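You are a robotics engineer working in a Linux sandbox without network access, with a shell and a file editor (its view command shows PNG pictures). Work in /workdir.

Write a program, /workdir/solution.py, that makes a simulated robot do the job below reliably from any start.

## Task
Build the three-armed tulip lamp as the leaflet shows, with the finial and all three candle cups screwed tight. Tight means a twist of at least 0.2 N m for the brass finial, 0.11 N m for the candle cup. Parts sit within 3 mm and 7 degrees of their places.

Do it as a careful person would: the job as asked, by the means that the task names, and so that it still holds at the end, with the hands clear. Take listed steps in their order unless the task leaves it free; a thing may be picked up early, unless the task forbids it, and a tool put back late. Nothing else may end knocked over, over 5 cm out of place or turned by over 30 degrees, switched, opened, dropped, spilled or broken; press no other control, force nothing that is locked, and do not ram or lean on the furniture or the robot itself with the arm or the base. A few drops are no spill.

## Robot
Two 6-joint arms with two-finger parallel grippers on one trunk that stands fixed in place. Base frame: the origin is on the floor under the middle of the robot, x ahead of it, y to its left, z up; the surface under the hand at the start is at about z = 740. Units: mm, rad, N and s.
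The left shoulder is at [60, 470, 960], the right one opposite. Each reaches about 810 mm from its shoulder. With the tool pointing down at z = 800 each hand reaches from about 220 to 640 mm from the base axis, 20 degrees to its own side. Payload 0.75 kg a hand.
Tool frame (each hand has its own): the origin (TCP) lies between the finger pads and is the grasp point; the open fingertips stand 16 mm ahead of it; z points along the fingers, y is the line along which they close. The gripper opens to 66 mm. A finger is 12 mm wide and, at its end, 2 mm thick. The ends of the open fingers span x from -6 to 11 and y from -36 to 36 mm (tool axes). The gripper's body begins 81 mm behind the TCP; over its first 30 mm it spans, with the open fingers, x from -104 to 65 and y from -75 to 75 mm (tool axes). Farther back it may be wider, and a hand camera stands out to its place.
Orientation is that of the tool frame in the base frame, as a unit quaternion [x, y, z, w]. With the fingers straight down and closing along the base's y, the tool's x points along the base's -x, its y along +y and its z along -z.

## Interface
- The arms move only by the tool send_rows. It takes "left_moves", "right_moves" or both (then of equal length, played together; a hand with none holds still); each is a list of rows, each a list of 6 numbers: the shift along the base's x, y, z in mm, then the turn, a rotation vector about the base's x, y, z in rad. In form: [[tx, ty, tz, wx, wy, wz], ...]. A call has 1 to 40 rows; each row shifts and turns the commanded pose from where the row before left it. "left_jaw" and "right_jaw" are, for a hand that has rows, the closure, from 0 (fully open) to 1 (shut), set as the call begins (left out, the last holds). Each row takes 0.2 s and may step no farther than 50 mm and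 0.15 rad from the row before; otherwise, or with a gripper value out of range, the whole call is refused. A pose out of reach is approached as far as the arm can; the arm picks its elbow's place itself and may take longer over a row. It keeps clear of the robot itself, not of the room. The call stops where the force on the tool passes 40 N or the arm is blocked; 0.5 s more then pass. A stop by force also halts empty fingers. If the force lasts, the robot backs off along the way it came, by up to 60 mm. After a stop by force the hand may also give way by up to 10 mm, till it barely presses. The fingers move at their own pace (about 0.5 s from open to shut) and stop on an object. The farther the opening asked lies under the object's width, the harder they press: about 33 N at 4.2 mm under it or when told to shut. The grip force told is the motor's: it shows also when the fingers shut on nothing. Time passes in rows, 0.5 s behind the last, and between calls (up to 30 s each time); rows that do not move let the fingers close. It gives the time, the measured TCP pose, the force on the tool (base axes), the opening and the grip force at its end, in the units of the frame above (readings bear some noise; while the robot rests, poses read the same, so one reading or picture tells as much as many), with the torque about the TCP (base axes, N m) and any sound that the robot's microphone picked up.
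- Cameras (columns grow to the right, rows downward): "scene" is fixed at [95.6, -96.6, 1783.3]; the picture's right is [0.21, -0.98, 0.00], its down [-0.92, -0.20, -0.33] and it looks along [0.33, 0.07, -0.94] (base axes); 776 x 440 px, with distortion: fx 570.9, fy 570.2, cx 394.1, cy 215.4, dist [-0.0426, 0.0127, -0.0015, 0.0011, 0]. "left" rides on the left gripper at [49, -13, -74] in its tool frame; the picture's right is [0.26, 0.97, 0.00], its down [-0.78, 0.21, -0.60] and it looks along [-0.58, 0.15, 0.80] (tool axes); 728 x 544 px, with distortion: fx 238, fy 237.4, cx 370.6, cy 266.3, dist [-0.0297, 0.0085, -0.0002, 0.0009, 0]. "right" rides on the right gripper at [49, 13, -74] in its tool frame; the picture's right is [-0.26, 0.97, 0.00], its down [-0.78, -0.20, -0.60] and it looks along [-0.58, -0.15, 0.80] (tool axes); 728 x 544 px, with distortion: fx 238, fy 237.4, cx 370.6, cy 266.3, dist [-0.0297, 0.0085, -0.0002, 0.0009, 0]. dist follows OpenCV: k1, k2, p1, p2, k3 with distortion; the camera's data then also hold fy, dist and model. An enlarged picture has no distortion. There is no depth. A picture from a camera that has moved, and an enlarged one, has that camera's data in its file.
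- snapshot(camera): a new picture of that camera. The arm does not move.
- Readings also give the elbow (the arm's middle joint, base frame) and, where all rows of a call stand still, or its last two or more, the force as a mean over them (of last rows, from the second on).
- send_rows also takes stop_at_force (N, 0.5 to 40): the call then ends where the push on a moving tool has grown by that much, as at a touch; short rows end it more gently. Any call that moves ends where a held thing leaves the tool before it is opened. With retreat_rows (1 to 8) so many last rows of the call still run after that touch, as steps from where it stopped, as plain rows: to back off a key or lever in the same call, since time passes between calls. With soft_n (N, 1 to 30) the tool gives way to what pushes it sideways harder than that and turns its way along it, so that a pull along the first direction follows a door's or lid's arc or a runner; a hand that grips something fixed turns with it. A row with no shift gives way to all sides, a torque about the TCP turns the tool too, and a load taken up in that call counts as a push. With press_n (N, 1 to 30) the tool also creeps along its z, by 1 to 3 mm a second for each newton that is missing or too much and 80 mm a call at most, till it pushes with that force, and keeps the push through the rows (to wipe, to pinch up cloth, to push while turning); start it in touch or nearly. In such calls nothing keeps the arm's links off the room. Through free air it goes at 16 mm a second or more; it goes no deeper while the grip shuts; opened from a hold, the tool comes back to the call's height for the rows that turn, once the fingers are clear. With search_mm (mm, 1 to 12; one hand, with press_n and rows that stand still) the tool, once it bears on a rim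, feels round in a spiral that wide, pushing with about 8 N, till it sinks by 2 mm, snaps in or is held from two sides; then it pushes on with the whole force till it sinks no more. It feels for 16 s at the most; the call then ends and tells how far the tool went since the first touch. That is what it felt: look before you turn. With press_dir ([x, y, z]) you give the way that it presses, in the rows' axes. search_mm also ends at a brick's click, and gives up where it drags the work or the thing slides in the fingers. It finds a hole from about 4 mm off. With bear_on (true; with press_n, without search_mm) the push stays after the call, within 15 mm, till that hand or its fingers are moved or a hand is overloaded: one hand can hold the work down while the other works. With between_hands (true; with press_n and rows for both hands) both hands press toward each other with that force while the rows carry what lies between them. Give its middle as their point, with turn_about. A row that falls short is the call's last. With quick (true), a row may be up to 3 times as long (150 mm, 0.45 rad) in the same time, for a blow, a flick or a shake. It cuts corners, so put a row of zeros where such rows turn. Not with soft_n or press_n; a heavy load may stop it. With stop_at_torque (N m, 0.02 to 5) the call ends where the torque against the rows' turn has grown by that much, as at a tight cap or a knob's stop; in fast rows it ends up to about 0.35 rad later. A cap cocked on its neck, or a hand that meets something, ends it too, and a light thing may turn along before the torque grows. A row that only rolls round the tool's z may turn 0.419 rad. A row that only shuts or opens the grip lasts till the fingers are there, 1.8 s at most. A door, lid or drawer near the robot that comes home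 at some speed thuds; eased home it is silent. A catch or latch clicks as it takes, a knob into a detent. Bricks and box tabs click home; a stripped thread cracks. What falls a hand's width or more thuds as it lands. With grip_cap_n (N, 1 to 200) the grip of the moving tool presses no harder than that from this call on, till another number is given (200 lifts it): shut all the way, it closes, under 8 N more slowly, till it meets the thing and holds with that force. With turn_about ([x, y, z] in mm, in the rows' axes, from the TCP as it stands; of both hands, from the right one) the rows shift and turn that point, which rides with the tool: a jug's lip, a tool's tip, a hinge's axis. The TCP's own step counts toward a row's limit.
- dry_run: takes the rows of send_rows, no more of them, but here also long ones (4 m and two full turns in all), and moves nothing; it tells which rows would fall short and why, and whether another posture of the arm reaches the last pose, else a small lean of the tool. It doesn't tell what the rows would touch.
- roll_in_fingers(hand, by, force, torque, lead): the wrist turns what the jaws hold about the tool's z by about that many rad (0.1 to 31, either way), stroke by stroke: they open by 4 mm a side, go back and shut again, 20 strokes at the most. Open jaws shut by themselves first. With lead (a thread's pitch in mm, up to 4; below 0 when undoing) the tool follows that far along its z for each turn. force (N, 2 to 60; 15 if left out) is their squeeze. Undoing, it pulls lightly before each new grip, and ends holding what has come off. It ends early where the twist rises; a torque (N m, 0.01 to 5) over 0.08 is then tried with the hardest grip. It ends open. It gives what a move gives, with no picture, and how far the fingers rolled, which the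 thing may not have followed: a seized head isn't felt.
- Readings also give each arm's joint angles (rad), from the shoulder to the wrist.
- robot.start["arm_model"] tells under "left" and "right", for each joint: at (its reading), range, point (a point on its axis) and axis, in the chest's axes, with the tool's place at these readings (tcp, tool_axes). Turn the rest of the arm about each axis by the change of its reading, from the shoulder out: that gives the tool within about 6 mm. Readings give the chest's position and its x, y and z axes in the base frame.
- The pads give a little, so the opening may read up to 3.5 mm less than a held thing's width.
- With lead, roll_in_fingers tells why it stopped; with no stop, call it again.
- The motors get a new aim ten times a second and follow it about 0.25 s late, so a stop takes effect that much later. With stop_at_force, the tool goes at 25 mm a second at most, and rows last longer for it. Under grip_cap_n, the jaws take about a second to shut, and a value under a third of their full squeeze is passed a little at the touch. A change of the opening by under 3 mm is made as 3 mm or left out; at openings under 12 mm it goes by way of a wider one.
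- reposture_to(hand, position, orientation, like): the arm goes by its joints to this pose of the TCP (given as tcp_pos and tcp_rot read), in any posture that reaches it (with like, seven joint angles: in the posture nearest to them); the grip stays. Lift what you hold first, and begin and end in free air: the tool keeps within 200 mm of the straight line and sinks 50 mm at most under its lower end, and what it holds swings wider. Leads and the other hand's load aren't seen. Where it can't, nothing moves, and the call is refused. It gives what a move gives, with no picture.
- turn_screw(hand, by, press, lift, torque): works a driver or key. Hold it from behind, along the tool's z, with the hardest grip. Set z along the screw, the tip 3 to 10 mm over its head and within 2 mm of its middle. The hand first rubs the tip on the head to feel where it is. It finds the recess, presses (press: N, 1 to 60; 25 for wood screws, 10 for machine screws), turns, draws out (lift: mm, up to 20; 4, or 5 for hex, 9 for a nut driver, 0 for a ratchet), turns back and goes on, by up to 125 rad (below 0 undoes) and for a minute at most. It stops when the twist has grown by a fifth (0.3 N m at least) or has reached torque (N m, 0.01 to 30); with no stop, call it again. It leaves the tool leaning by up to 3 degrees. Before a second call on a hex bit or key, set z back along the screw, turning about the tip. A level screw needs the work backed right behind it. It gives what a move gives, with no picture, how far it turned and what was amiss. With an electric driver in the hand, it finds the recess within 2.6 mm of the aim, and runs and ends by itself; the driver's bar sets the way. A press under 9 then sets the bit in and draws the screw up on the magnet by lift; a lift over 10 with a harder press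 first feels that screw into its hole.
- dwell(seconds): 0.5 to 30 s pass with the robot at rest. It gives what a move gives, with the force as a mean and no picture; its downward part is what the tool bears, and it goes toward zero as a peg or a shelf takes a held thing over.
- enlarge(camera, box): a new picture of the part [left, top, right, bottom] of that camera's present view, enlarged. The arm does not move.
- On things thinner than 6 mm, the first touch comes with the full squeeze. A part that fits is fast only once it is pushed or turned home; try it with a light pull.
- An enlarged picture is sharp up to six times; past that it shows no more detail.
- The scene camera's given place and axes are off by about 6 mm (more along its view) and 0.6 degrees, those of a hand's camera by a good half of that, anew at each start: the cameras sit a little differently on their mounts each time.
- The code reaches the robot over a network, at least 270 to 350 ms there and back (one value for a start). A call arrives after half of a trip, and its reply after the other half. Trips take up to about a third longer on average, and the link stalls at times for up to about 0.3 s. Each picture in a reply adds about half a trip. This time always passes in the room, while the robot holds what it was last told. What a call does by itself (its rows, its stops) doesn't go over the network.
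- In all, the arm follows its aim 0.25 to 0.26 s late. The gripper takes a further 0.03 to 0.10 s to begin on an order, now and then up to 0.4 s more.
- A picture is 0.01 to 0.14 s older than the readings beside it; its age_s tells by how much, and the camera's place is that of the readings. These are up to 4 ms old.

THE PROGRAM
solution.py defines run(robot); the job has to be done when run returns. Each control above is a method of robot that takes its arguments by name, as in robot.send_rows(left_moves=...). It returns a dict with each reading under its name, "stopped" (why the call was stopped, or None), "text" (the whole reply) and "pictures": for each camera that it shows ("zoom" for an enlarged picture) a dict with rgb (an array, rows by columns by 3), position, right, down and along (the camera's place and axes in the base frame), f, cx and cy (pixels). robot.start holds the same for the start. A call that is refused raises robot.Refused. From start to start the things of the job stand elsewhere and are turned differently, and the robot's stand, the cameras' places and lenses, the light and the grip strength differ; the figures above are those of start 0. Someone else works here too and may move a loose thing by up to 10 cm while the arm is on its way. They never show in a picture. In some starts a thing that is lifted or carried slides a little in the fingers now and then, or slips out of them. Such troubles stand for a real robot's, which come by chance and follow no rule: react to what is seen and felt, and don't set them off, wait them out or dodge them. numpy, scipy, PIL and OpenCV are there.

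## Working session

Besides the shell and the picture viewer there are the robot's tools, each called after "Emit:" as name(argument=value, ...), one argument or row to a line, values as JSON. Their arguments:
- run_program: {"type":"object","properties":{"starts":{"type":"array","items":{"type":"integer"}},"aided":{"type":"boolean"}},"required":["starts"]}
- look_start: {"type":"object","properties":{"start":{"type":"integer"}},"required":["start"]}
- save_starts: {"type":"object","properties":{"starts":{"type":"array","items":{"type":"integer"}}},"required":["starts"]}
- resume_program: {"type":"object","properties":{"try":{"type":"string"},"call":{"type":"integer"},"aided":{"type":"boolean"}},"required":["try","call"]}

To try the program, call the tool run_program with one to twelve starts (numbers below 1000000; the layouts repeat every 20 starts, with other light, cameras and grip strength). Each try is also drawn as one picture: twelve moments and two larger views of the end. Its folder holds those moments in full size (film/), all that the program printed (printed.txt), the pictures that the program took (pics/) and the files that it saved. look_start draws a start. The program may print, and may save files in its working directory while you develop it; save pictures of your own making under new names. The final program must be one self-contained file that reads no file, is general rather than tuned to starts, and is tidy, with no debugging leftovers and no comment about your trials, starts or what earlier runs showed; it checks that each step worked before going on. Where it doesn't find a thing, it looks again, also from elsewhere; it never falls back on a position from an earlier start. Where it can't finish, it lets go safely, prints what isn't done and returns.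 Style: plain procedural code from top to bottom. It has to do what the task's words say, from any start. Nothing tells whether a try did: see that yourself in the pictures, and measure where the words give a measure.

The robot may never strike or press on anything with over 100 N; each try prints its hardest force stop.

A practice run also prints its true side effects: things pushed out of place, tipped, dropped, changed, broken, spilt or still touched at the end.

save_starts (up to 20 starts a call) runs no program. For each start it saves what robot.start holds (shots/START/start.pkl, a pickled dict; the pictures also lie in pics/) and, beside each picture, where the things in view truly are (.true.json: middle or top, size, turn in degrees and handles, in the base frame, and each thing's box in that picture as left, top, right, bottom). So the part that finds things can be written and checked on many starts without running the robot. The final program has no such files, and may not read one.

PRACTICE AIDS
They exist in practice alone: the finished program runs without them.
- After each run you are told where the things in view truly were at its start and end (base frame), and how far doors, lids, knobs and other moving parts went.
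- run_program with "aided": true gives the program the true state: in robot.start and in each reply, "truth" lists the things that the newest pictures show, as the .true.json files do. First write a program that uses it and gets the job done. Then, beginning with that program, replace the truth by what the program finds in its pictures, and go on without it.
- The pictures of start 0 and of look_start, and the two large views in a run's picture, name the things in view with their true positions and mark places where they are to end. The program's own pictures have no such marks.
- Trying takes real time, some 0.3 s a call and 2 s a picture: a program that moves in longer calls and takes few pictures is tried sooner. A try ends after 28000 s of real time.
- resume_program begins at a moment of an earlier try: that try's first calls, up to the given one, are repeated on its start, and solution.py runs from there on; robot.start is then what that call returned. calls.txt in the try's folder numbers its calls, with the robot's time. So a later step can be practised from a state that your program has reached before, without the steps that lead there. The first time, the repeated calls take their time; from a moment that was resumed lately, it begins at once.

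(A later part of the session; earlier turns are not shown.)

View /workdir/v/a.png

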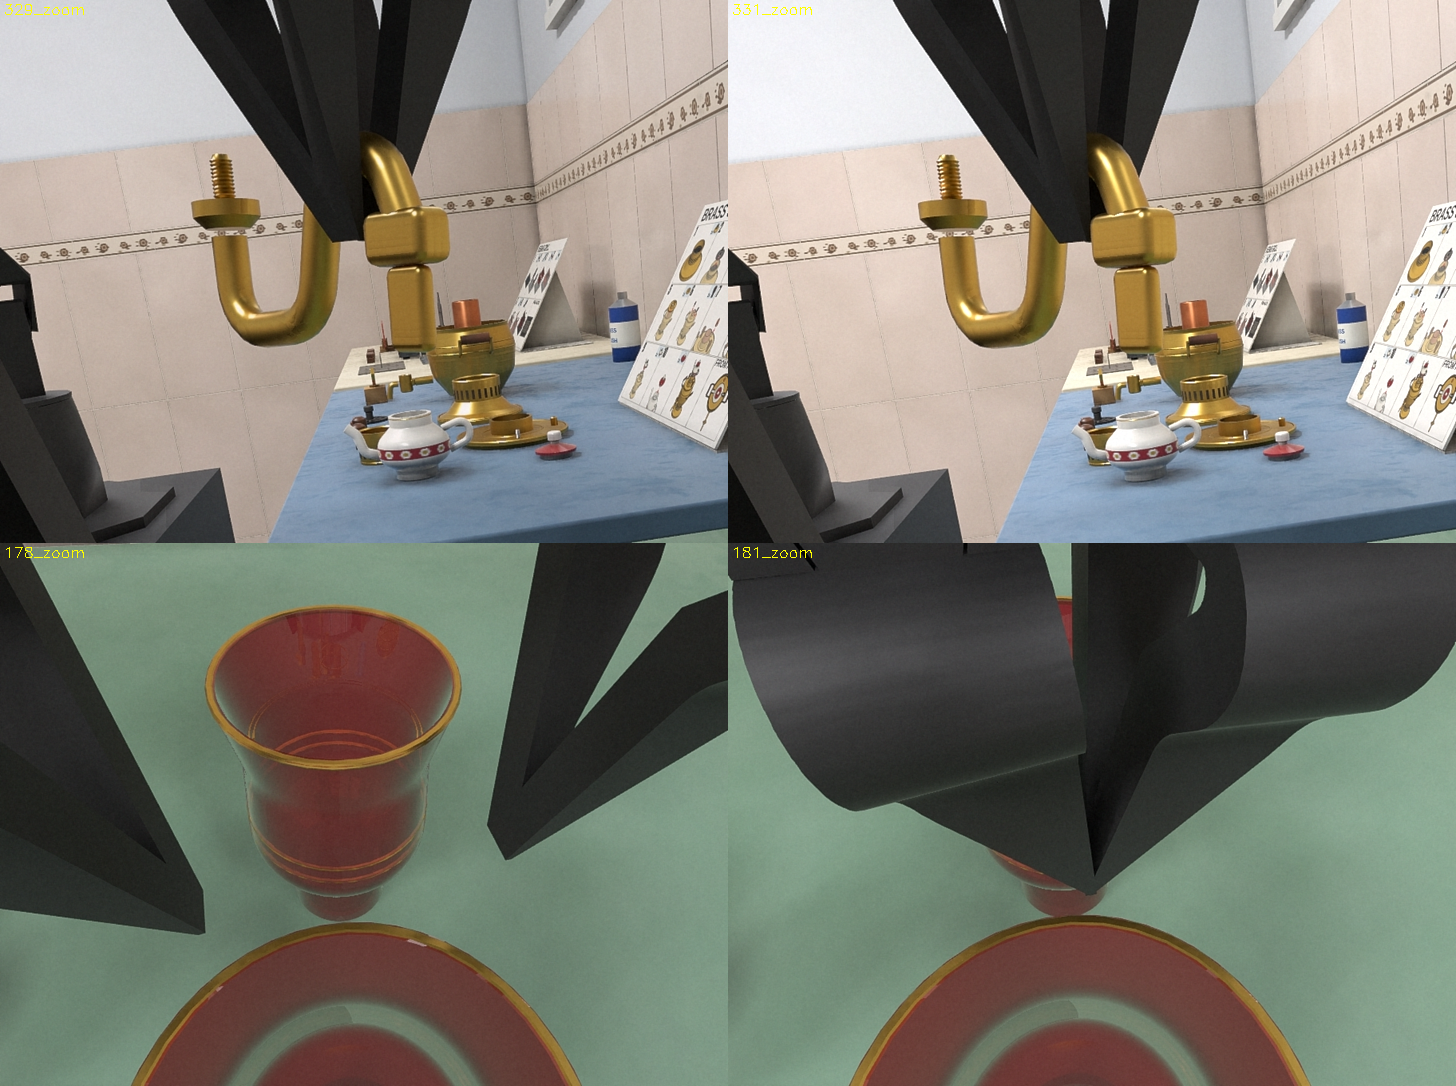

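```bash
cd /workdir && ls && ls src runs v | head -100 && wc -l src/* tools.py dev.py && cat src/a_geom.py src/b_shapes.py
```

```text
dev.py
pics
runs
s2.py
shots
show_layouts.py
solution.py
src
start0
tools.py
v
runs:
002_start1
003_start5
004_start0
005_start0
006_start1
006_start22
007_start17
008_start17

src:
a_geom.py
b_shapes.py
base0.py
c_fit.py
exp1.py
exp2.py
exp3.py
exp4.py
exp5.py
logwrap.py

v:
a.png
b.png
c.png
lay0.png
lay12.png
lay18.png
lay6.png
layrest.png
leaf.png
p.png
   71 src/a_geom.py
  159 src/b_shapes.py
  101 src/base0.py
  124 src/c_fit.py
   22 src/exp1.py
   14 src/exp2.py
   25 src/exp3.py
   23 src/exp4.py
   68 src/exp5.py
   21 src/logwrap.py
   79 tools.py
   30 dev.py
  737 total
import cv2
import numpy as np
from scipy import ndimage
from scipy.spatial import ConvexHull
from scipy.spatial.transform import Rotation

UP = np.array([0.0, 0.0, 1.0])
deg = np.radians


# ---------------------------------------------------------------- poses

def turn(v):
    """Rotation matrix of a rotation vector."""
    return cv2.Rodrigues(np.asarray(v, float))[0]


def rotvec(R):
    return Rotation.from_matrix(R[:3, :3]).as_rotvec()


def pose(p=(0, 0, 0), R=np.eye(3)):
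    T = np.eye(4)
    T[:3, :3], T[:3, 3] = R, p
    return T


def upright(x, y, z, yaw=0.0):
    return pose((x, y, z), turn((0, 0, yaw)))


def inv(T):
    return pose(-T[:3, :3].T @ T[:3, 3], T[:3, :3].T)


def carry(T, X):
    return np.asarray(X, float) @ T[:3, :3].T + T[:3, 3]


def unit(v):
    return v / np.maximum(np.linalg.norm(v, axis=-1, keepdims=True), 1e-9)


def wrap(a, period=2 * np.pi):
    return (a + period / 2) % period - period / 2


def yaw_of(T):
    return np.arctan2(T[1, 0], T[0, 0])


def lean_of(T):
    return np.arccos(np.clip(T[2, 2], -1, 1))


def swing(a, b):
    """The shortest rotation that takes direction a to direction b."""
    axis = np.cross(a, b)
    return turn(unit(axis) * np.arctan2(np.linalg.norm(axis), a @ b))


def nudged(T, step):
    """T shifted by step[:3] and turned by step[3:], both in its own axes."""
    return T @ pose(step[:3], turn(step[3:]))


def difference(A, B):
    """The step that nudges A into B."""
    D = inv(A) @ B
    return np.r_[D[:3, 3], rotvec(D)]


# ---------------------------------------------------------------- shapes
# A shape holds sharp edges (point, direction), pairs of neighbouring surface points
# with their normals (the outline passes between them) and solids that hide things.

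def shape(edges=(), skins=(), solids=()):
    pairs = []
    for X, N in skins:
        grid = np.concatenate([X, N], -1)
        pairs.append(np.concatenate([grid[1:], grid[:-1]], -1).reshape(-1, 12))
        pairs.append(np.concatenate([grid[:, 1:], grid[:, :-1]], -1).reshape(-1, 12))
    return dict(edges=np.vstack([np.zeros((0, 6)), *edges]),
                pairs=np.vstack([np.zeros((0, 12)), *pairs]), solids=list(solids))


def joined(*pieces):
    """One shape out of (shape, pose) pieces."""
    edges, pairs, solids = [], [], []
    for s, T in pieces:
        for rows, out in ((s['edges'], edges), (s['pairs'], pairs)):
            v = rows.reshape(-1, 2, 3) @ T[:3, :3].T
            v[:, 0] += T[:3, 3]
            out.append(v.reshape(rows.shape))
        solids += [(T @ S, lo, hi, depth) for S, lo, hi, depth in s['solids']]
    return dict(edges=np.vstack(edges), pairs=np.vstack(pairs), solids=solids)


def line(a, b, gap=1.2):
    a, b = np.array(a, float), np.array(b, float)
    n = max(1, int(np.linalg.norm(b - a) / gap))
    X = a + (b - a) * ((np.arange(n) + 0.5) / n)[:, None]
    return np.c_[X, np.tile(unit(b - a), (n, 1))]


def ring(r, z, gap=1.2):
    a = np.linspace(0, 2 * np.pi, int(np.clip(2 * np.pi * r / gap, 16, 160)), endpoint=False)
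    return np.c_[r * np.cos(a), r * np.sin(a), z + 0 * a, -np.sin(a), np.cos(a), 0 * a]


def depth_map(mask, corner, cell):
    """A function that tells how deep points (a, b) lie within a drawn figure."""
    depth = (ndimage.distance_transform_edt(mask) * cell - cell / 2).astype(np.float32)

    def depth_at(a, b):
        i = np.clip(np.rint((b - corner[1]) / cell).astype(int), 0, depth.shape[0] - 1)
        j = np.clip(np.rint((a - corner[0]) / cell).astype(int), 0, depth.shape[1] - 1)
        return depth[i, j]
    return depth_at


def lathe(profile, rings=(), gap=1.2):
    """A turned solid. The (r, z) profile runs counterclockwise; rings lists its crisp corners."""
    P = np.array(profile, float)
    along = np.diff(P, axis=0)
    normal = unit(np.c_[along[:, 1], -along[:, 0]])
    rows = []
    for i, n in enumerate(normal):
        count = max(1, int(np.linalg.norm(along[i]) / gap))
        rows += [np.r_[P[i] + along[i] * (k + 0.5) / count, n] for k in range(count)]
        if i + 1 < len(normal) and i + 1 not in rings and n[0] * normal[i + 1, 1] > n[1] * normal[i + 1, 0]:
            rows += [np.r_[P[i + 1], n], np.r_[P[i + 1], normal[i + 1]]]
        else:
            rows.append(np.full(4, np.nan))
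    r, z, nr, nz = np.array(rows).T[:, :, None]
    a = np.linspace(0, 2 * np.pi, 73)
    skin = (np.stack([r * np.cos(a), r * np.sin(a), z + 0 * a], -1),
            np.stack([nr * np.cos(a), nr * np.sin(a), nz + 0 * a], -1))
    cell, (r1, z1), z0 = 0.125, P.max(0), P[:, 1].min()
    corner = np.array([-2.0, z0 - 1])
    mask = np.zeros((int((z1 - z0 + 2) / cell), int((r1 + 3) / cell)), np.uint8)
    figure = np.where(P == [0, np.inf], -2, P)
    cv2.fillPoly(mask, [np.rint((figure - corner) / cell).astype(np.int32)], 1)
    depth_at = depth_map(mask, corner, cell)
    solid = (pose(), (-r1, -r1, z0), (r1, r1, z1), lambda X: depth_at(np.hypot(X[..., 0], X[..., 1]), X[..., 2]))
    return shape([ring(*P[i], gap) for i in rings], [skin], [solid])


def rectangle(lo, hi, z, inset=0.0):
    """The four sides of a level rectangle, short of its corners by inset."""
    (x0, y0), (x1, y1) = lo[:2], hi[:2]
    return [line((x0 + inset, y, z), (x1 - inset, y, z)) for y in (y0, y1)] + \
           [line((x, y0 + inset, z), (x, y1 - inset, z)) for x in (x0, x1)]


def block(lo, hi, radius):
    """A box with rounded edges."""
    lo, hi = np.array(lo, float), np.array(hi, float)
    middle, half = (lo + hi) / 2, (hi - lo) / 2 - radius
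    skins = []
    for i in range(3):
        j, k = (i + 1) % 3, (i + 2) % 3
        for a0 in np.arange(4) * np.pi / 2:
            a = a0 + np.linspace(0, np.pi / 2, 5)
            t = np.linspace(-half[i], half[i], max(2, int(2 * half[i] / 1.2)))
            X, N = np.zeros((2, len(t), 5, 3))
            N[..., j], N[..., k] = np.cos(a), np.sin(a)
            X[..., i] = t[:, None]
            X[..., j], X[..., k] = np.sign(np.cos(a[2])) * half[j], np.sign(np.sin(a[2])) * half[k]
            skins.append((middle + X + radius * N, N))

    def depth(X):
        return radius - np.linalg.norm(np.maximum(abs(X - middle) - half, 0), axis=-1)
    return shape(skins=skins, solids=[(pose(), lo, hi, depth)])


def tube(path, radius):
    """A round tube along a path of (x, z) points."""
    P = np.array(path, float)
    along = unit(np.gradient(P, axis=0))
    a = np.linspace(0, 2 * np.pi, 25)
    N = np.stack([-along[:, 1:] * np.cos(a), np.sin(a) + 0 * along[:, 1:], along[:, :1] * np.cos(a)], -1)
    X = np.c_[P[:, 0], 0 * P[:, 0], P[:, 1]][:, None] + radius * N
    cell, corner, far = 0.125, P.min(0) - radius - 1, P.max(0) + radius + 1
    mask = np.ones(((far - corner) / cell).astype(int)[::-1], np.uint8)
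    cv2.polylines(mask, [np.rint((P - corner) / cell).astype(np.int32)], False, 0)
    away = depth_map(mask, corner, cell)
    solid = (pose(), (corner[0], -radius, corner[1]), (far[0], radius, far[1]),
             lambda X: radius - np.hypot(away(X[..., 0], X[..., 2]), X[..., 1]))
    return shape(skins=[(X, N)], solids=[solid])


def hull(points):
    """A convex solid that only hides things."""
    points = np.array(points, float)
    planes = np.unique(ConvexHull(points).equations.round(5), axis=0)
    return shape(solids=[(pose(), points.min(0), points.max(0), lambda X: -(X @ planes[:, :3].T + planes[:, 3]).max(-1))])


def hidden(X, eye, solids):
    """Which of the points X are hidden from the eye by any of the solids."""
    out = np.zeros(len(X), bool)
    for S, lo, hi, depth in solids:
        P, E = carry(inv(S), X), carry(inv(S), eye)
        way = unit(E - P) + 1e-9
        t0, t1 = (np.array(lo) - P) / way, (np.array(hi) - P) / way
        near = np.maximum(np.minimum(t0, t1).max(1), 0.3)
        far = np.minimum(np.maximum(t0, t1).min(1), np.linalg.norm(E - P, axis=1))
        test = np.flatnonzero((far > near) & ~out)
        if len(test):
            steps = int(np.clip((far - near)[test].max() / 0.8, 4, 90))
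            t = near[test, None] + (far - near)[test, None] * np.linspace(0, 1, steps) ** 1.5
            out[test] = depth(P[test, None] + t[..., None] * way[test, None]).max(1) > 0.22
    return out


def outline(model, eye, others=()):
    """The visible edge points of a shape, each with the direction across the edge."""
    A, B = model['pairs'][:, :6], model['pairs'][:, 6:]
    a, b = (np.einsum('ij,ij->i', P[:, 3:], eye - P[:, :3]) for P in (A, B))
    k = np.flatnonzero(a * b < 0)
    rim = A[k] + (B[k] - A[k]) * (a[k] / (a[k] - b[k]))[:, None]
    edges = model['edges']
    across = np.cross(edges[:, 3:], unit(eye - edges[:, :3]))
    clear = np.linalg.norm(across, axis=1) > 0.25
    X = np.vstack([rim[:, :3], edges[clear, :3]])
    N = unit(np.vstack([rim[:, 3:], across[clear]]))
    seen = ~hidden(X, eye, list(others) + model['solids'])
    return X[seen], N[seen]
```

```bash
cd /workdir && cat src/c_fit.py dev.py tools.py
```

```text
# ---------------------------------------------------------------- fitting shapes to pictures
# A view is an undistorted picture with its lens. Poses here are in the camera's frame.

def view_of(picture):
    rgb = picture['rgb']
    f, cx, cy = picture['f'], picture['cx'], picture['cy']
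    if 'dist' in picture:
        lens = np.array([[f, 0, cx], [0, picture['fy'], cy], [0, 0, 1]])
        plain = np.array([[f, 0, cx], [0, f, cy], [0, 0, 1]])
        rgb = cv2.undistort(rgb, lens, np.array(picture['dist'], float), None, plain)
    axes = Rotation.from_matrix(np.array([picture['right'], picture['down'], picture['along']]).T).as_matrix()
    return dict(image=cv2.GaussianBlur(rgb.astype(np.float32), (0, 0), 0.8), f=f, centre=np.array([cx, cy]),
                size=np.array(rgb.shape[1::-1]), told=pose(picture['position'], axes))


def project(view, X):
    return view['centre'] + view['f'] * X[..., :2] / np.maximum(X[..., 2:], 1e-3)


def ray(view, uv):
    uv = np.asarray(uv, float)
    return np.concatenate([(uv - view['centre']) / view['f'], np.ones(uv.shape[:-1] + (1,))], -1)


def in_picture(view, uv, margin=4):
    return ((uv > margin) & (uv < view['size'] - 1 - margin)).all(-1)


def drawn(view, model, T, others=()):
    """The outline of a shape at pose T: its points, their pixels and the pixel direction across it."""
    back = inv(T)
    solids = [(back @ S, *rest) for S, *rest in others]
    X, N = outline(model, back[:3, 3], solids)
    uv, across = project(view, carry(T, X)), unit((N @ T[:3, :3].T)[:, :2])
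    keep = in_picture(view, uv)
    return X[keep], uv[keep], across[keep]


def edges_across(view, uv, across, reach):
    """The edges on a short line across each pixel: their offsets and strengths (0 to 1)."""
    k = np.arange(-reach - 2, reach + 3)
    side = across[:, ::-1] * [1, -1]
    colour = 0
    for s in (-2.0, 0.0, 2.0):
        at = (uv[:, None] + s * side[:, None] + k[:, None] * across[:, None]).astype(np.float32)
        colour = colour + cv2.remap(view['image'], at[..., 0], at[..., 1], cv2.INTER_LINEAR,
                                    borderMode=cv2.BORDER_REPLICATE) / 3
    slope = np.linalg.norm(colour[:, 2:] - colour[:, :-2], axis=-1) / 2
    left, mid, right = slope[:, :-2], slope[:, 1:-1], slope[:, 2:]
    peak = (mid > left) & (mid >= right)
    offset = k[2:-2] + np.where(peak, (right - left) / np.maximum(2 * (2 * mid - left - right), 1e-6), 0)
    contrast = np.maximum(mid - 1.0, 0) / (1.5 + 0.035 * colour[:, 2:-2].mean(-1))
    return offset, peak * contrast ** 2 / (1 + contrast ** 2)


def pixel_rates(view, T, X, across):
    """How fast each outline point moves across its edge when T is nudged."""
    C = carry(T, X)
    g = np.c_[across, -(across * C[:, :2]).sum(1) / C[:, 2]] * view['f'] / C[:, 2:]
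    g = g @ T[:3, :3]
    return np.c_[g, np.cross(X, g)]


def edge_maps(view):
    """For eight directions, how strong an edge across that direction is at each pixel."""
    if 'maps' not in view:
        image = cv2.GaussianBlur(view['image'], (0, 0), 0.7)
        gx, gy = (cv2.Sobel(image, cv2.CV_32F, *d, scale=0.125) for d in ((1, 0), (0, 1)))
        xx, xy, yy = (gx * gx).sum(-1), (gx * gy).sum(-1), (gy * gy).sum(-1)
        contrast = np.maximum(np.sqrt(xx + yy) - 1.0, 0) / (1.5 + 0.035 * image.mean(-1))
        strength, way = contrast ** 2 / (1 + contrast ** 2), np.arctan2(2 * xy, xx - yy) / 2
        maps = [strength * np.cos(way - i * np.pi / 8) ** 8 for i in range(8)]
        maps = [cv2.GaussianBlur(m, (0, 0), 1.5) for m in maps]
        view['maps'] = np.array([m - cv2.blur(m, (25, 25)) for m in maps], np.float32)
    return view['maps']


def slide(view, model, T, others, reach, count=1):
    """The poses, shifted across the view by up to reach pixels, at which the outline lies best."""
    X, uv, across = drawn(view, model, T, others)
    if len(X) < 10:
        return [T]
    reach = int(reach)
    maps = np.pad(edge_maps(view), ((0, 0), (reach, reach), (reach, reach)))
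    way = np.rint(np.arctan2(across[:, 1], across[:, 0]) / (np.pi / 8)).astype(int) % 8
    score = np.zeros((2 * reach + 1, 2 * reach + 1), np.float32)
    for (u, v), i in zip(np.rint(uv).astype(int), way):
        score += maps[i, v:v + 2 * reach + 1, u:u + 2 * reach + 1]
    peaks = np.argwhere(score == ndimage.maximum_filter(score, 9))
    peaks = peaks[np.argsort(-score[tuple(peaks.T)])[:count]]
    middle = carry(T, X.mean(0))
    at = project(view, middle)
    return [pose((ray(view, at + p[::-1] - reach) - ray(view, at)) * middle[2]) @ T for p in peaks]


def refine(views, model, T, others, expected, spread, blur=(5, 3, 2, 1.3, 0.9, 0.9)):
    """Draws the outline of a shape onto the edges in the views, which share one camera pose.
    The pose is held to the expected one by spread (mm and rad in its own axes).
    Gives the pose, the share of the outline that lies on edges and the pose's covariance."""
    hold = np.diag(1 / np.square(spread))
    share, normal, count = 0.0, hold, 0
    for sigma in blur:
        found = []
        for view in views:
            X, uv, across = drawn(view, model, T, others)
            if len(X):
                found.append((pixel_rates(view, T, X, across), *edges_across(view, uv, across, int(2.5 * sigma + 1))))
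        if not found:
            break
        J, offset, strength = (np.vstack(v) for v in zip(*found))
        step, off = np.zeros(6), difference(expected, T)
        for _ in range(4):
            miss = offset - (J @ step)[:, None]
            w = strength * np.exp(-0.5 * (miss / sigma) ** 2)
            total = w.sum(1)
            weight = total / (total + 0.25) / (2.0 * sigma) ** 2
            normal = (J.T * weight) @ J + hold
            aim = (w * offset).sum(1) / np.maximum(total, 1e-9)
            step = np.linalg.solve(normal, (J.T * weight) @ aim - hold @ off)
        T = nudged(T, step)
        share, count = (strength * np.exp(-0.5 * (miss / 1.2) ** 2)).max(1).mean(), len(J)
    return dict(pose=T, share=share, count=count, cov=np.linalg.inv(normal))

from tools import *
import sys
def lib(*names):
    g={}
    exec(''.join(open('/workdir/src/'+n+'.py').read() for n in names),g)
    return g
def loadpic(run,name):
    b=rundir(run)+'/pics/'+name
    p=json.load(open(b+'.json'));p['rgb']=cv2.imread(b+'.png')[...,::-1].copy()
    for k in ('position','right','down','along'): p[k]=np.array(p[k])
    return p
def overlay(G,view,items,others=(),S=1,col=(0,0,255),im=None):
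    if im is None:
        im=np.clip(view['image'][...,::-1],0,255).astype(np.uint8)
        im=cv2.resize(im,None,fx=S,fy=S,interpolation=cv2.INTER_CUBIC) if S!=1 else im.copy()
    for m,T in items:
        X,uv,a=G['drawn'](view,m,T,others)
        if not len(X): continue
        o,s=G['edges_across'](view,uv,a,3)
        good=(s*np.exp(-0.5*(o/1.2)**2)).max(1)
        for p,g in zip(uv,good):
            cv2.circle(im,tuple(int(v) for v in np.rint(((p+0.5)*S-0.5)*16)),14 if S==1 else 20,(255,0,0) if g>0.35 else col,-1,cv2.LINE_AA,4)
    return im
def crop_to(G,view,m,T,im,S=1,pad=20,size=None):
    X,uv,a=G['drawn'](view,m,T,())
    lo=np.maximum(uv.min(0)-pad,0).astype(int)*S;hi=(uv.max(0)+pad).astype(int)*S
    c=im[lo[1]:hi[1],lo[0]:hi[0]]
    if size:
        k=size/max(c.shape[:2]);c=cv2.resize(c,None,fx=k,fy=k,interpolation=cv2.INTER_AREA if k<1 else cv2.INTER_CUBIC)
    return c
import pickle,glob,numpy as np,cv2,json,os
from scipy.spatial.transform import Rotation as Rot
np.set_printoptions(suppress=True,linewidth=220,precision=3)
def rundir(n):
    return glob.glob('/workdir/runs/%03d_*'%n)[0]
def load(n):
    L=[]
    with open(rundir(n)+'/log.pkl','rb') as f:
        while True:
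            try: L.append(pickle.load(f))
            except EOFError: break
    return L
def fk(m,q):
    R=np.eye(3);p=np.zeros(3)
    for i in range(7):
        a=np.array(m['axis'][i]);
        if not a.any(): continue
        a=a/np.linalg.norm(a)
        Ri=Rot.from_rotvec(a*(q[i]-m['at'][i])).as_matrix(); c=np.array(m['point'][i])
        p=p+R@(c-Ri@c); R=R@Ri
    return R@np.array(m['tcp'])+p+[0,0,960], R@np.array(m['tool_axes']).T
J6=[0,1,3,4,5,6]
class Kin:
    def __init__(s,m):
        s.at=np.array(m['at'])[J6]; s.pt=np.array(m['point'])[J6]+[0,0,960]; a=np.array(m['axis'])[J6]; s.ax=a/np.linalg.norm(a,axis=1)[:,None]
        s.tcp=np.array(m['tcp'])+[0,0,960]; s.R0=Rot.from_matrix(np.array(m['tool_axes']).T).as_matrix()
    def fk(s,q):
        R=np.eye(3);p=np.zeros(3);A=[];C=[]
        for i in range(6):
            A.append(R@s.ax[i]);C.append(R@s.pt[i]+p)
            Ri=cv2.Rodrigues(s.ax[i]*(q[i]-s.at[i]))[0]
            p=p+R@(s.pt[i]-Ri@s.pt[i]);R=R@Ri
        P=R@s.tcp+p;A=np.array(A);C=np.array(C)
        return P,R@s.R0,np.vstack([np.cross(A,P-C).T,A.T])
    def ik(s,P,R,q):
        q=np.array(q,float)
        for it in range(30):
            p,r,J=s.fk(q)
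            e=np.r_[P-p,Rot.from_matrix(R@r.T).as_rotvec()]
            dq=np.linalg.solve(J,e); q+=dq*min(1,0.3/max(1e-9,abs(dq).max()))
            if abs(dq).max()<1e-7: break
        return q
def plot(series,fn,w=1300,h=150):
    """series: list of panels; each panel a list of (x,y) or y arrays"""
    cols=[(200,0,0),(0,0,220),(0,150,0),(0,140,200),(160,0,160),(90,90,90)]
    out=[]
    for pn in series:
        im=np.full((h,w,3),255,np.uint8)
        pn=[(np.arange(len(s)),np.asarray(s,float)) if not isinstance(s,tuple) else (np.asarray(s[0],float),np.asarray(s[1],float)) for s in pn]
        xs=np.concatenate([s[0] for s in pn]);ys=np.concatenate([s[1] for s in pn])
        x0,x1,y0,y1=np.nanmin(xs),np.nanmax(xs),np.nanmin(ys),np.nanmax(ys)+1e-9
        X=lambda x:(60+(x-x0)/(x1-x0+1e-9)*(w-70)).astype(int);Y=lambda y:(h-12-(y-y0)/(y1-y0)*(h-24)).astype(int)
        for v in np.linspace(y0,y1,5):
            yy=int(Y(np.array(v)));cv2.line(im,(60,yy),(w,yy),(220,220,220));cv2.putText(im,'%.3g'%v,(0,yy+4),0,0.4,(0,0,0))
        for v in np.linspace(x0,x1,11):
            xx=int(X(np.array(v)));cv2.line(im,(xx,0),(xx,h),(220,220,220));cv2.putText(im,'%.4g'%v,(xx-10,h-1),0,0.35,(0,0,0))
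        for s,c in zip(pn,cols):
            ok=np.isfinite(s[1]);pts=np.c_[X(s[0][ok]),Y(s[1][ok])].astype(np.int32)
            cv2.polylines(im,[pts],False,c,1)
            for p in pts: cv2.circle(im,tuple(map(int,p)),1,c,-1)
        out.append(im)
    cv2.imwrite(fn,np.vstack(out))
def sheet(files,out,cols=2,scale=1.0,rot=False):
    ims=[cv2.imread(f) if isinstance(f,str) else f for f in files]
    if rot: ims=[np.ascontiguousarray(i[::-1,::-1]) for i in ims]
    if scale!=1: ims=[cv2.resize(i,None,fx=scale,fy=scale,interpolation=cv2.INTER_AREA if scale<1 else cv2.INTER_CUBIC) for i in ims]
    h=max(i.shape[0] for i in ims);w=max(i.shape[1] for i in ims)
    rows=(len(ims)+cols-1)//cols
    S=np.zeros((rows*h,cols*w,3),np.uint8)
    for k,(i,f) in enumerate(zip(ims,files)):
        i=i.copy()
        if isinstance(f,str): cv2.putText(i,os.path.basename(f)[:-4],(3,14),0,0.5,(0,255,255),1)
        S[k//cols*h:k//cols*h+i.shape[0],k%cols*w:k%cols*w+i.shape[1]]=i
    cv2.imwrite(out,S)
def pics(n,pat='*'): return sorted(glob.glob(rundir(n)+'/pics/'+pat+'.png'))
def rundir(n):
    if isinstance(n,str): return '/workdir/runs/'+n
    if isinstance(n,tuple): return glob.glob('/workdir/runs/%03d_*start%d'%n)[0]
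    return sorted(glob.glob('/workdir/runs/%03d_*'%n))[0]
```

```bash
cd /workdir && cat src/logwrap.py src/base0.py src/exp5.py
```

```text
import pickle as _pk, traceback as _tb, time as _tm
class _Log:
    def __init__(s, robot):
        s._r = robot; s.start = robot.start; s.Refused = robot.Refused
        s.f = open('log.pkl', 'wb'); s.n = 0
        s.put(('start', {}, robot.start))
    def put(s, e):
        if isinstance(e[2], dict) and 'pictures' in e[2]:
            r = dict(e[2]); r['pictures'] = {c: {k: v for k, v in p.items() if k != 'rgb'} for c, p in r['pictures'].items()}
            e = (e[0], e[1], r)
        _pk.dump((s.n,) + tuple(e), s.f); s.f.flush()
    def note(s, tag, **kw):
        s.put(('note', tag, kw))
    def __getattr__(s, name):
        fn = getattr(s._r, name)
        def call(**kw):
            s.n += 1
            r = fn(**kw)
            s.put((name, kw, r))
            return r
        return call
import numpy as np, cv2
from scipy.spatial.transform import Rotation as Rot
J6=[0,1,3,4,5,6]
DEAD=np.array([0.003,0.0165,0.0075,0.003,0.003,0.004])
def rv2m(v): return cv2.Rodrigues(np.asarray(v,float))[0]
def m2rv(R): return Rot.from_matrix(R).as_rotvec()
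def down(yaw,tilt=0.0):
    """fingers down; the camera looks toward azimuth yaw; tilt leans the fingers toward it"""
    return rv2m([0,0,yaw])@rv2m([0,-tilt,0])@np.diag([-1.,1,-1])
class Arm:
    def __init__(s,robot,side):
        s.robot=robot;s.side=side
        m=robot.start['arm_model'][side];c=np.array([0,0,960.])
        s.at=np.array(m['at'])[J6]; s.pt=np.array(m['point'])[J6]+c; a=np.array(m['axis'])[J6]; s.ax=a/np.linalg.norm(a,axis=1)[:,None]
        s.tcp=np.array(m['tcp'])+c; s.R0=Rot.from_matrix(np.array(m['tool_axes']).T).as_matrix()
        s.Pc=s.tcp.copy();s.Rc=s.R0.copy();s.e=np.zeros(6)
        s.cam=np.array([49,-13 if side=='left' else 13,-74.])
        s.read(robot.start)
    def fk(s,q):
        R=np.eye(3);p=np.zeros(3);A=[];C=[]
        for i in range(6):
            A.append(R@s.ax[i]);C.append(R@s.pt[i]+p)
            Ri=rv2m(s.ax[i]*(q[i]-s.at[i]))
            p=p+R@(s.pt[i]-Ri@s.pt[i]);R=R@Ri
        P=R@s.tcp+p;A=np.array(A);C=np.array(C)
        return P,R@s.R0,np.vstack([np.cross(A,P-C).T,A.T])
    def ik(s,P,R,q):
        q=np.array(q,float)
        for it in range(40):
            p,r,J=s.fk(q)
            e=np.r_[P-p,m2rv(R@r.T)]
            W=np.r_[1,1,1,200,200,200.];Jw=J*W[:,None];dq=np.linalg.solve(Jw.T@Jw+4*np.eye(6),Jw.T@(W*e)); q+=dq*min(1,0.3/max(1e-9,abs(dq).max()))
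            if abs(dq).max()<1e-6: break
        return q
    def read(s,r):
        s.r=r
        s.P=np.array(r[s.side+'_tcp_pos']);s.R=Rot.from_quat(r[s.side+'_tcp_rot']).as_matrix()
        q=np.array(r[s.side+'_joint angles'])[J6]
        p,R,J=s.fk(q)
        W=np.r_[[1/0.12]*3,[1/0.0007]*3]
        A=np.vstack([J*W[:,None],np.eye(6)/0.0006]);b=np.r_[np.r_[s.P-p,m2rv(s.R@R.T)]*W,np.zeros(6)]
        s.q=q+np.linalg.lstsq(A,b,rcond=None)[0]
        s.width=r[s.side+'_grip_width']
    def send(s,poses,**kw):
        rows=[]
        for P,R in poses:
            rows.append([float(v) for v in np.r_[P-s.Pc,m2rv(R@s.Rc.T)]]);s.Pc=P;s.Rc=R
        if 'jaw' in kw: kw[s.side+'_jaw']=kw.pop('jaw')
        r=s.robot.send_rows(**{s.side+'_moves':rows},**kw)
        s.read(r)
        if r['stopped']: print('STOPPED',r['stopped'])
        return r
    def move(s,P,R,step=30,turn=0.11,hold=1,**kw):
        P=np.array(P,float)
        w=m2rv(R@s.R.T)
        n=int(max(1,np.ceil(np.linalg.norm(P-s.P)/step),np.ceil(np.linalg.norm(w)/turn)))
        q=s.q;poses=[];e=s.e.copy()
        s.Pc,s.Rc=s.fk(q+e)[:2]
        for i in range(1,n+1):
            qn=s.ik(s.P+(P-s.P)*i/n,rv2m(w*i/n)@s.R,q)
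            d=qn-q;e=np.where(abs(d)>3e-4,np.sign(d)*DEAD,e);q=qn
            poses.append(s.fk(q+e)[:2])
        q0=s.q
        poses+=[poses[-1]]*hold
        while poses:
            r=s.send(poses[:40],**kw);poses=poses[40:]
        s.err=q-s.q
        s.e=np.clip(e+s.err,-DEAD,DEAD)
        s.e=np.where(abs(s.q-q0)>0.004,e,s.e)
        if r['stopped'] or any('out of reach' in k for k in r):
            s.e=np.zeros(6);print('short',P,s.P)
        return r
    def goto(s,P,R,tol=0.5,n=4,**kw):
        out=[]
        for i in range(n):
            s.move(P,R,**kw)
            e=np.linalg.norm(s.P-P);out.append(round(float(e),1))
            if e<tol: break
        print(s.side,'goto',out,np.round(m2rv(R@s.R.T)*1000))
    def jaw(s,width,**kw):
        return s.send([(s.Pc,s.Rc)]*3,jaw=float(np.clip(1-width/66,0,1)),**kw)
    def snap(s):
        return s.robot.snapshot(camera=s.side)['pictures'][s.side]
    def zoom(s,u,v,z):
        w,h=364/z,272/z
        u=np.clip(u,w,728-w);v=np.clip(v,h,544-h)
        return s.robot.enlarge(camera=s.side,box=[int(u-w),int(v-h),int(u+w),int(v+h)])['pictures']['zoom']
def proj(p,X):
    d=np.asarray(X,float)-p['position']
    return np.array([p['cx']+p['f']*(d@p['right'])/(d@p['along']),p['cy']+p['f']*(d@p['down'])/(d@p['along'])])
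def view(arm,X,yaw,tilt,dist,el,z=3,snap=True):
    R=down(yaw,tilt)
    C=np.array(X,float)-dist*np.array([np.cos(el)*np.cos(yaw),np.cos(el)*np.sin(yaw),-np.sin(el)])
    P=C-R@(arm.cam*[1,0,1])
    hi=max(P[2],arm.P[2],890)
    arm.move([arm.P[0],arm.P[1],hi],arm.R)
    arm.move([P[0],P[1],hi],R)
    arm.goto(P,R)
    p=arm.snap()
    u,v=proj(p,X)
    arm.zoom(u,v,z)
def blob(p,X,rad):
    im=cv2.GaussianBlur(p['rgb'],(0,0),1).astype(float)
    r,g,b=im[...,0],im[...,1],im[...,2]
    m=((r>g*0.99)&(r>b*1.25)&(r>40))|((b>r*1.7)&(g>50))|(im.min(2)>150)
    u=proj(p,X);px=rad*p['f']/np.linalg.norm(np.array(X)-p['position'])
    n,lab,st,cen=cv2.connectedComponentsWithStats(m.astype(np.uint8))
    k=[i for i in range(1,n) if st[i,4]>px*px]
    i=min(k,key=lambda i:np.linalg.norm(cen[i]-u))
    c=cen[i]
    d=p['along']+p['right']*(c[0]-p['cx'])/p['f']+p['down']*(c[1]-p['cy'])/p['f']
    Y=p['position']+d*(X[2]-p['position'][2])/d[2]
    print('blob shift',np.round(Y-X,1))
    return Y
def run(robot):
    robot=_Log(robot)
    L=Arm(robot,'left');R=Arm(robot,'right')
    d=np.radians
    L.move([330,330,1000],down(0))
    def job(name,A,B,X,zg,yaw=0,rad=12,fix=True,look=0,z=4,under=True):
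        sg=1 if A is R else -1
        X=np.array(X,float)
        Rt=down(d(yaw))
        A.move([A.P[0],A.P[1],max(A.P[2],960)],A.R)
        A.move([X[0],X[1],960],Rt)
        A.goto([X[0],X[1],zg+45],Rt,n=2)
        p=A.snap()
        if fix: X=blob(p,X,rad)
        A.goto([X[0],X[1],zg+30],Rt,n=2)
        A.goto([X[0],X[1],zg],Rt,n=2,step=10)
        A.zoom(370,266,2)
        A.jaw(0);A.jaw(0);print(name,'width',A.width,A.r[A.side+'_grip_force'])
        A.zoom(370,266,2)
        G=A.P.copy()
        A.move(G+[0,0,40],Rt,step=8)
        A.move([G[0],G[1],1000],Rt)
        H=np.array([330,-sg*95,980.]);Rh=down(d(-sg*90))
        A.goto(H,Rh,n=1)
        print(name,'call',robot.n)
        A.zoom(370,266,2)
        Ro=down(d(-sg*90),d(40))
        C=H+[0,sg*215,look]
        B.goto(C-Ro@(B.cam*[1,0,1]),Ro,n=1)
        p=B.snap();u=proj(p,H+[0,0,look]);B.zoom(u[0],u[1],z)
        if name in ('hub','arm'):
            A.goto(H,down(0),n=1);B.zoom(u[0],u[1],z);A.goto(H,Rh,n=1)
        if under:
            Ru=rv2m([sg*d(45),0,0])@down(0)
            A.goto(H,down(0),n=1)
            A.goto(H,Ru,n=1)
            u=proj(p,H+Ru@[0,0,-look]);B.zoom(u[0],u[1],z)
            A.goto(H,down(0),n=1)
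        B.move([330,sg*330,1000],down(0))
        A.move([G[0],G[1],1000],Rt)
        A.goto(G+[0,0,35],Rt,n=3)
        A.goto(G+[0,0,1],Rt,n=1,step=6)
        A.jaw(66)
        A.move(G+[0,0,100],Rt)
        A.move([G[0],G[1],1000],Rt)
        if name in ('foot',): A.move([330,-sg*330,1000],down(0))
    job('finial',R,L,[228,-395,764],775,look=-10,z=6)
    job('hub',R,L,[331,-361,756],781,look=-20,z=6)
    job('bead',R,L,[403,-214,754],764,look=-10,z=6)
    job('cup',R,L,[358,-478,758],776,look=-12,z=6)
    job('shade',R,L,[493,-345,795],835,look=-45,z=3.5)
    job('foot',R,L,[429,-45,850],850,fix=False,look=-45,z=2.8,under=False)
    job('pan',L,R,[492,317,746],759,look=-12,z=6)
    job('candle',L,R,[530,240,795],808,look=-25,z=4,fix=False)
    job('arm',L,R,[260,180,790],795,yaw=-90,look=-12,z=4,fix=False)
```

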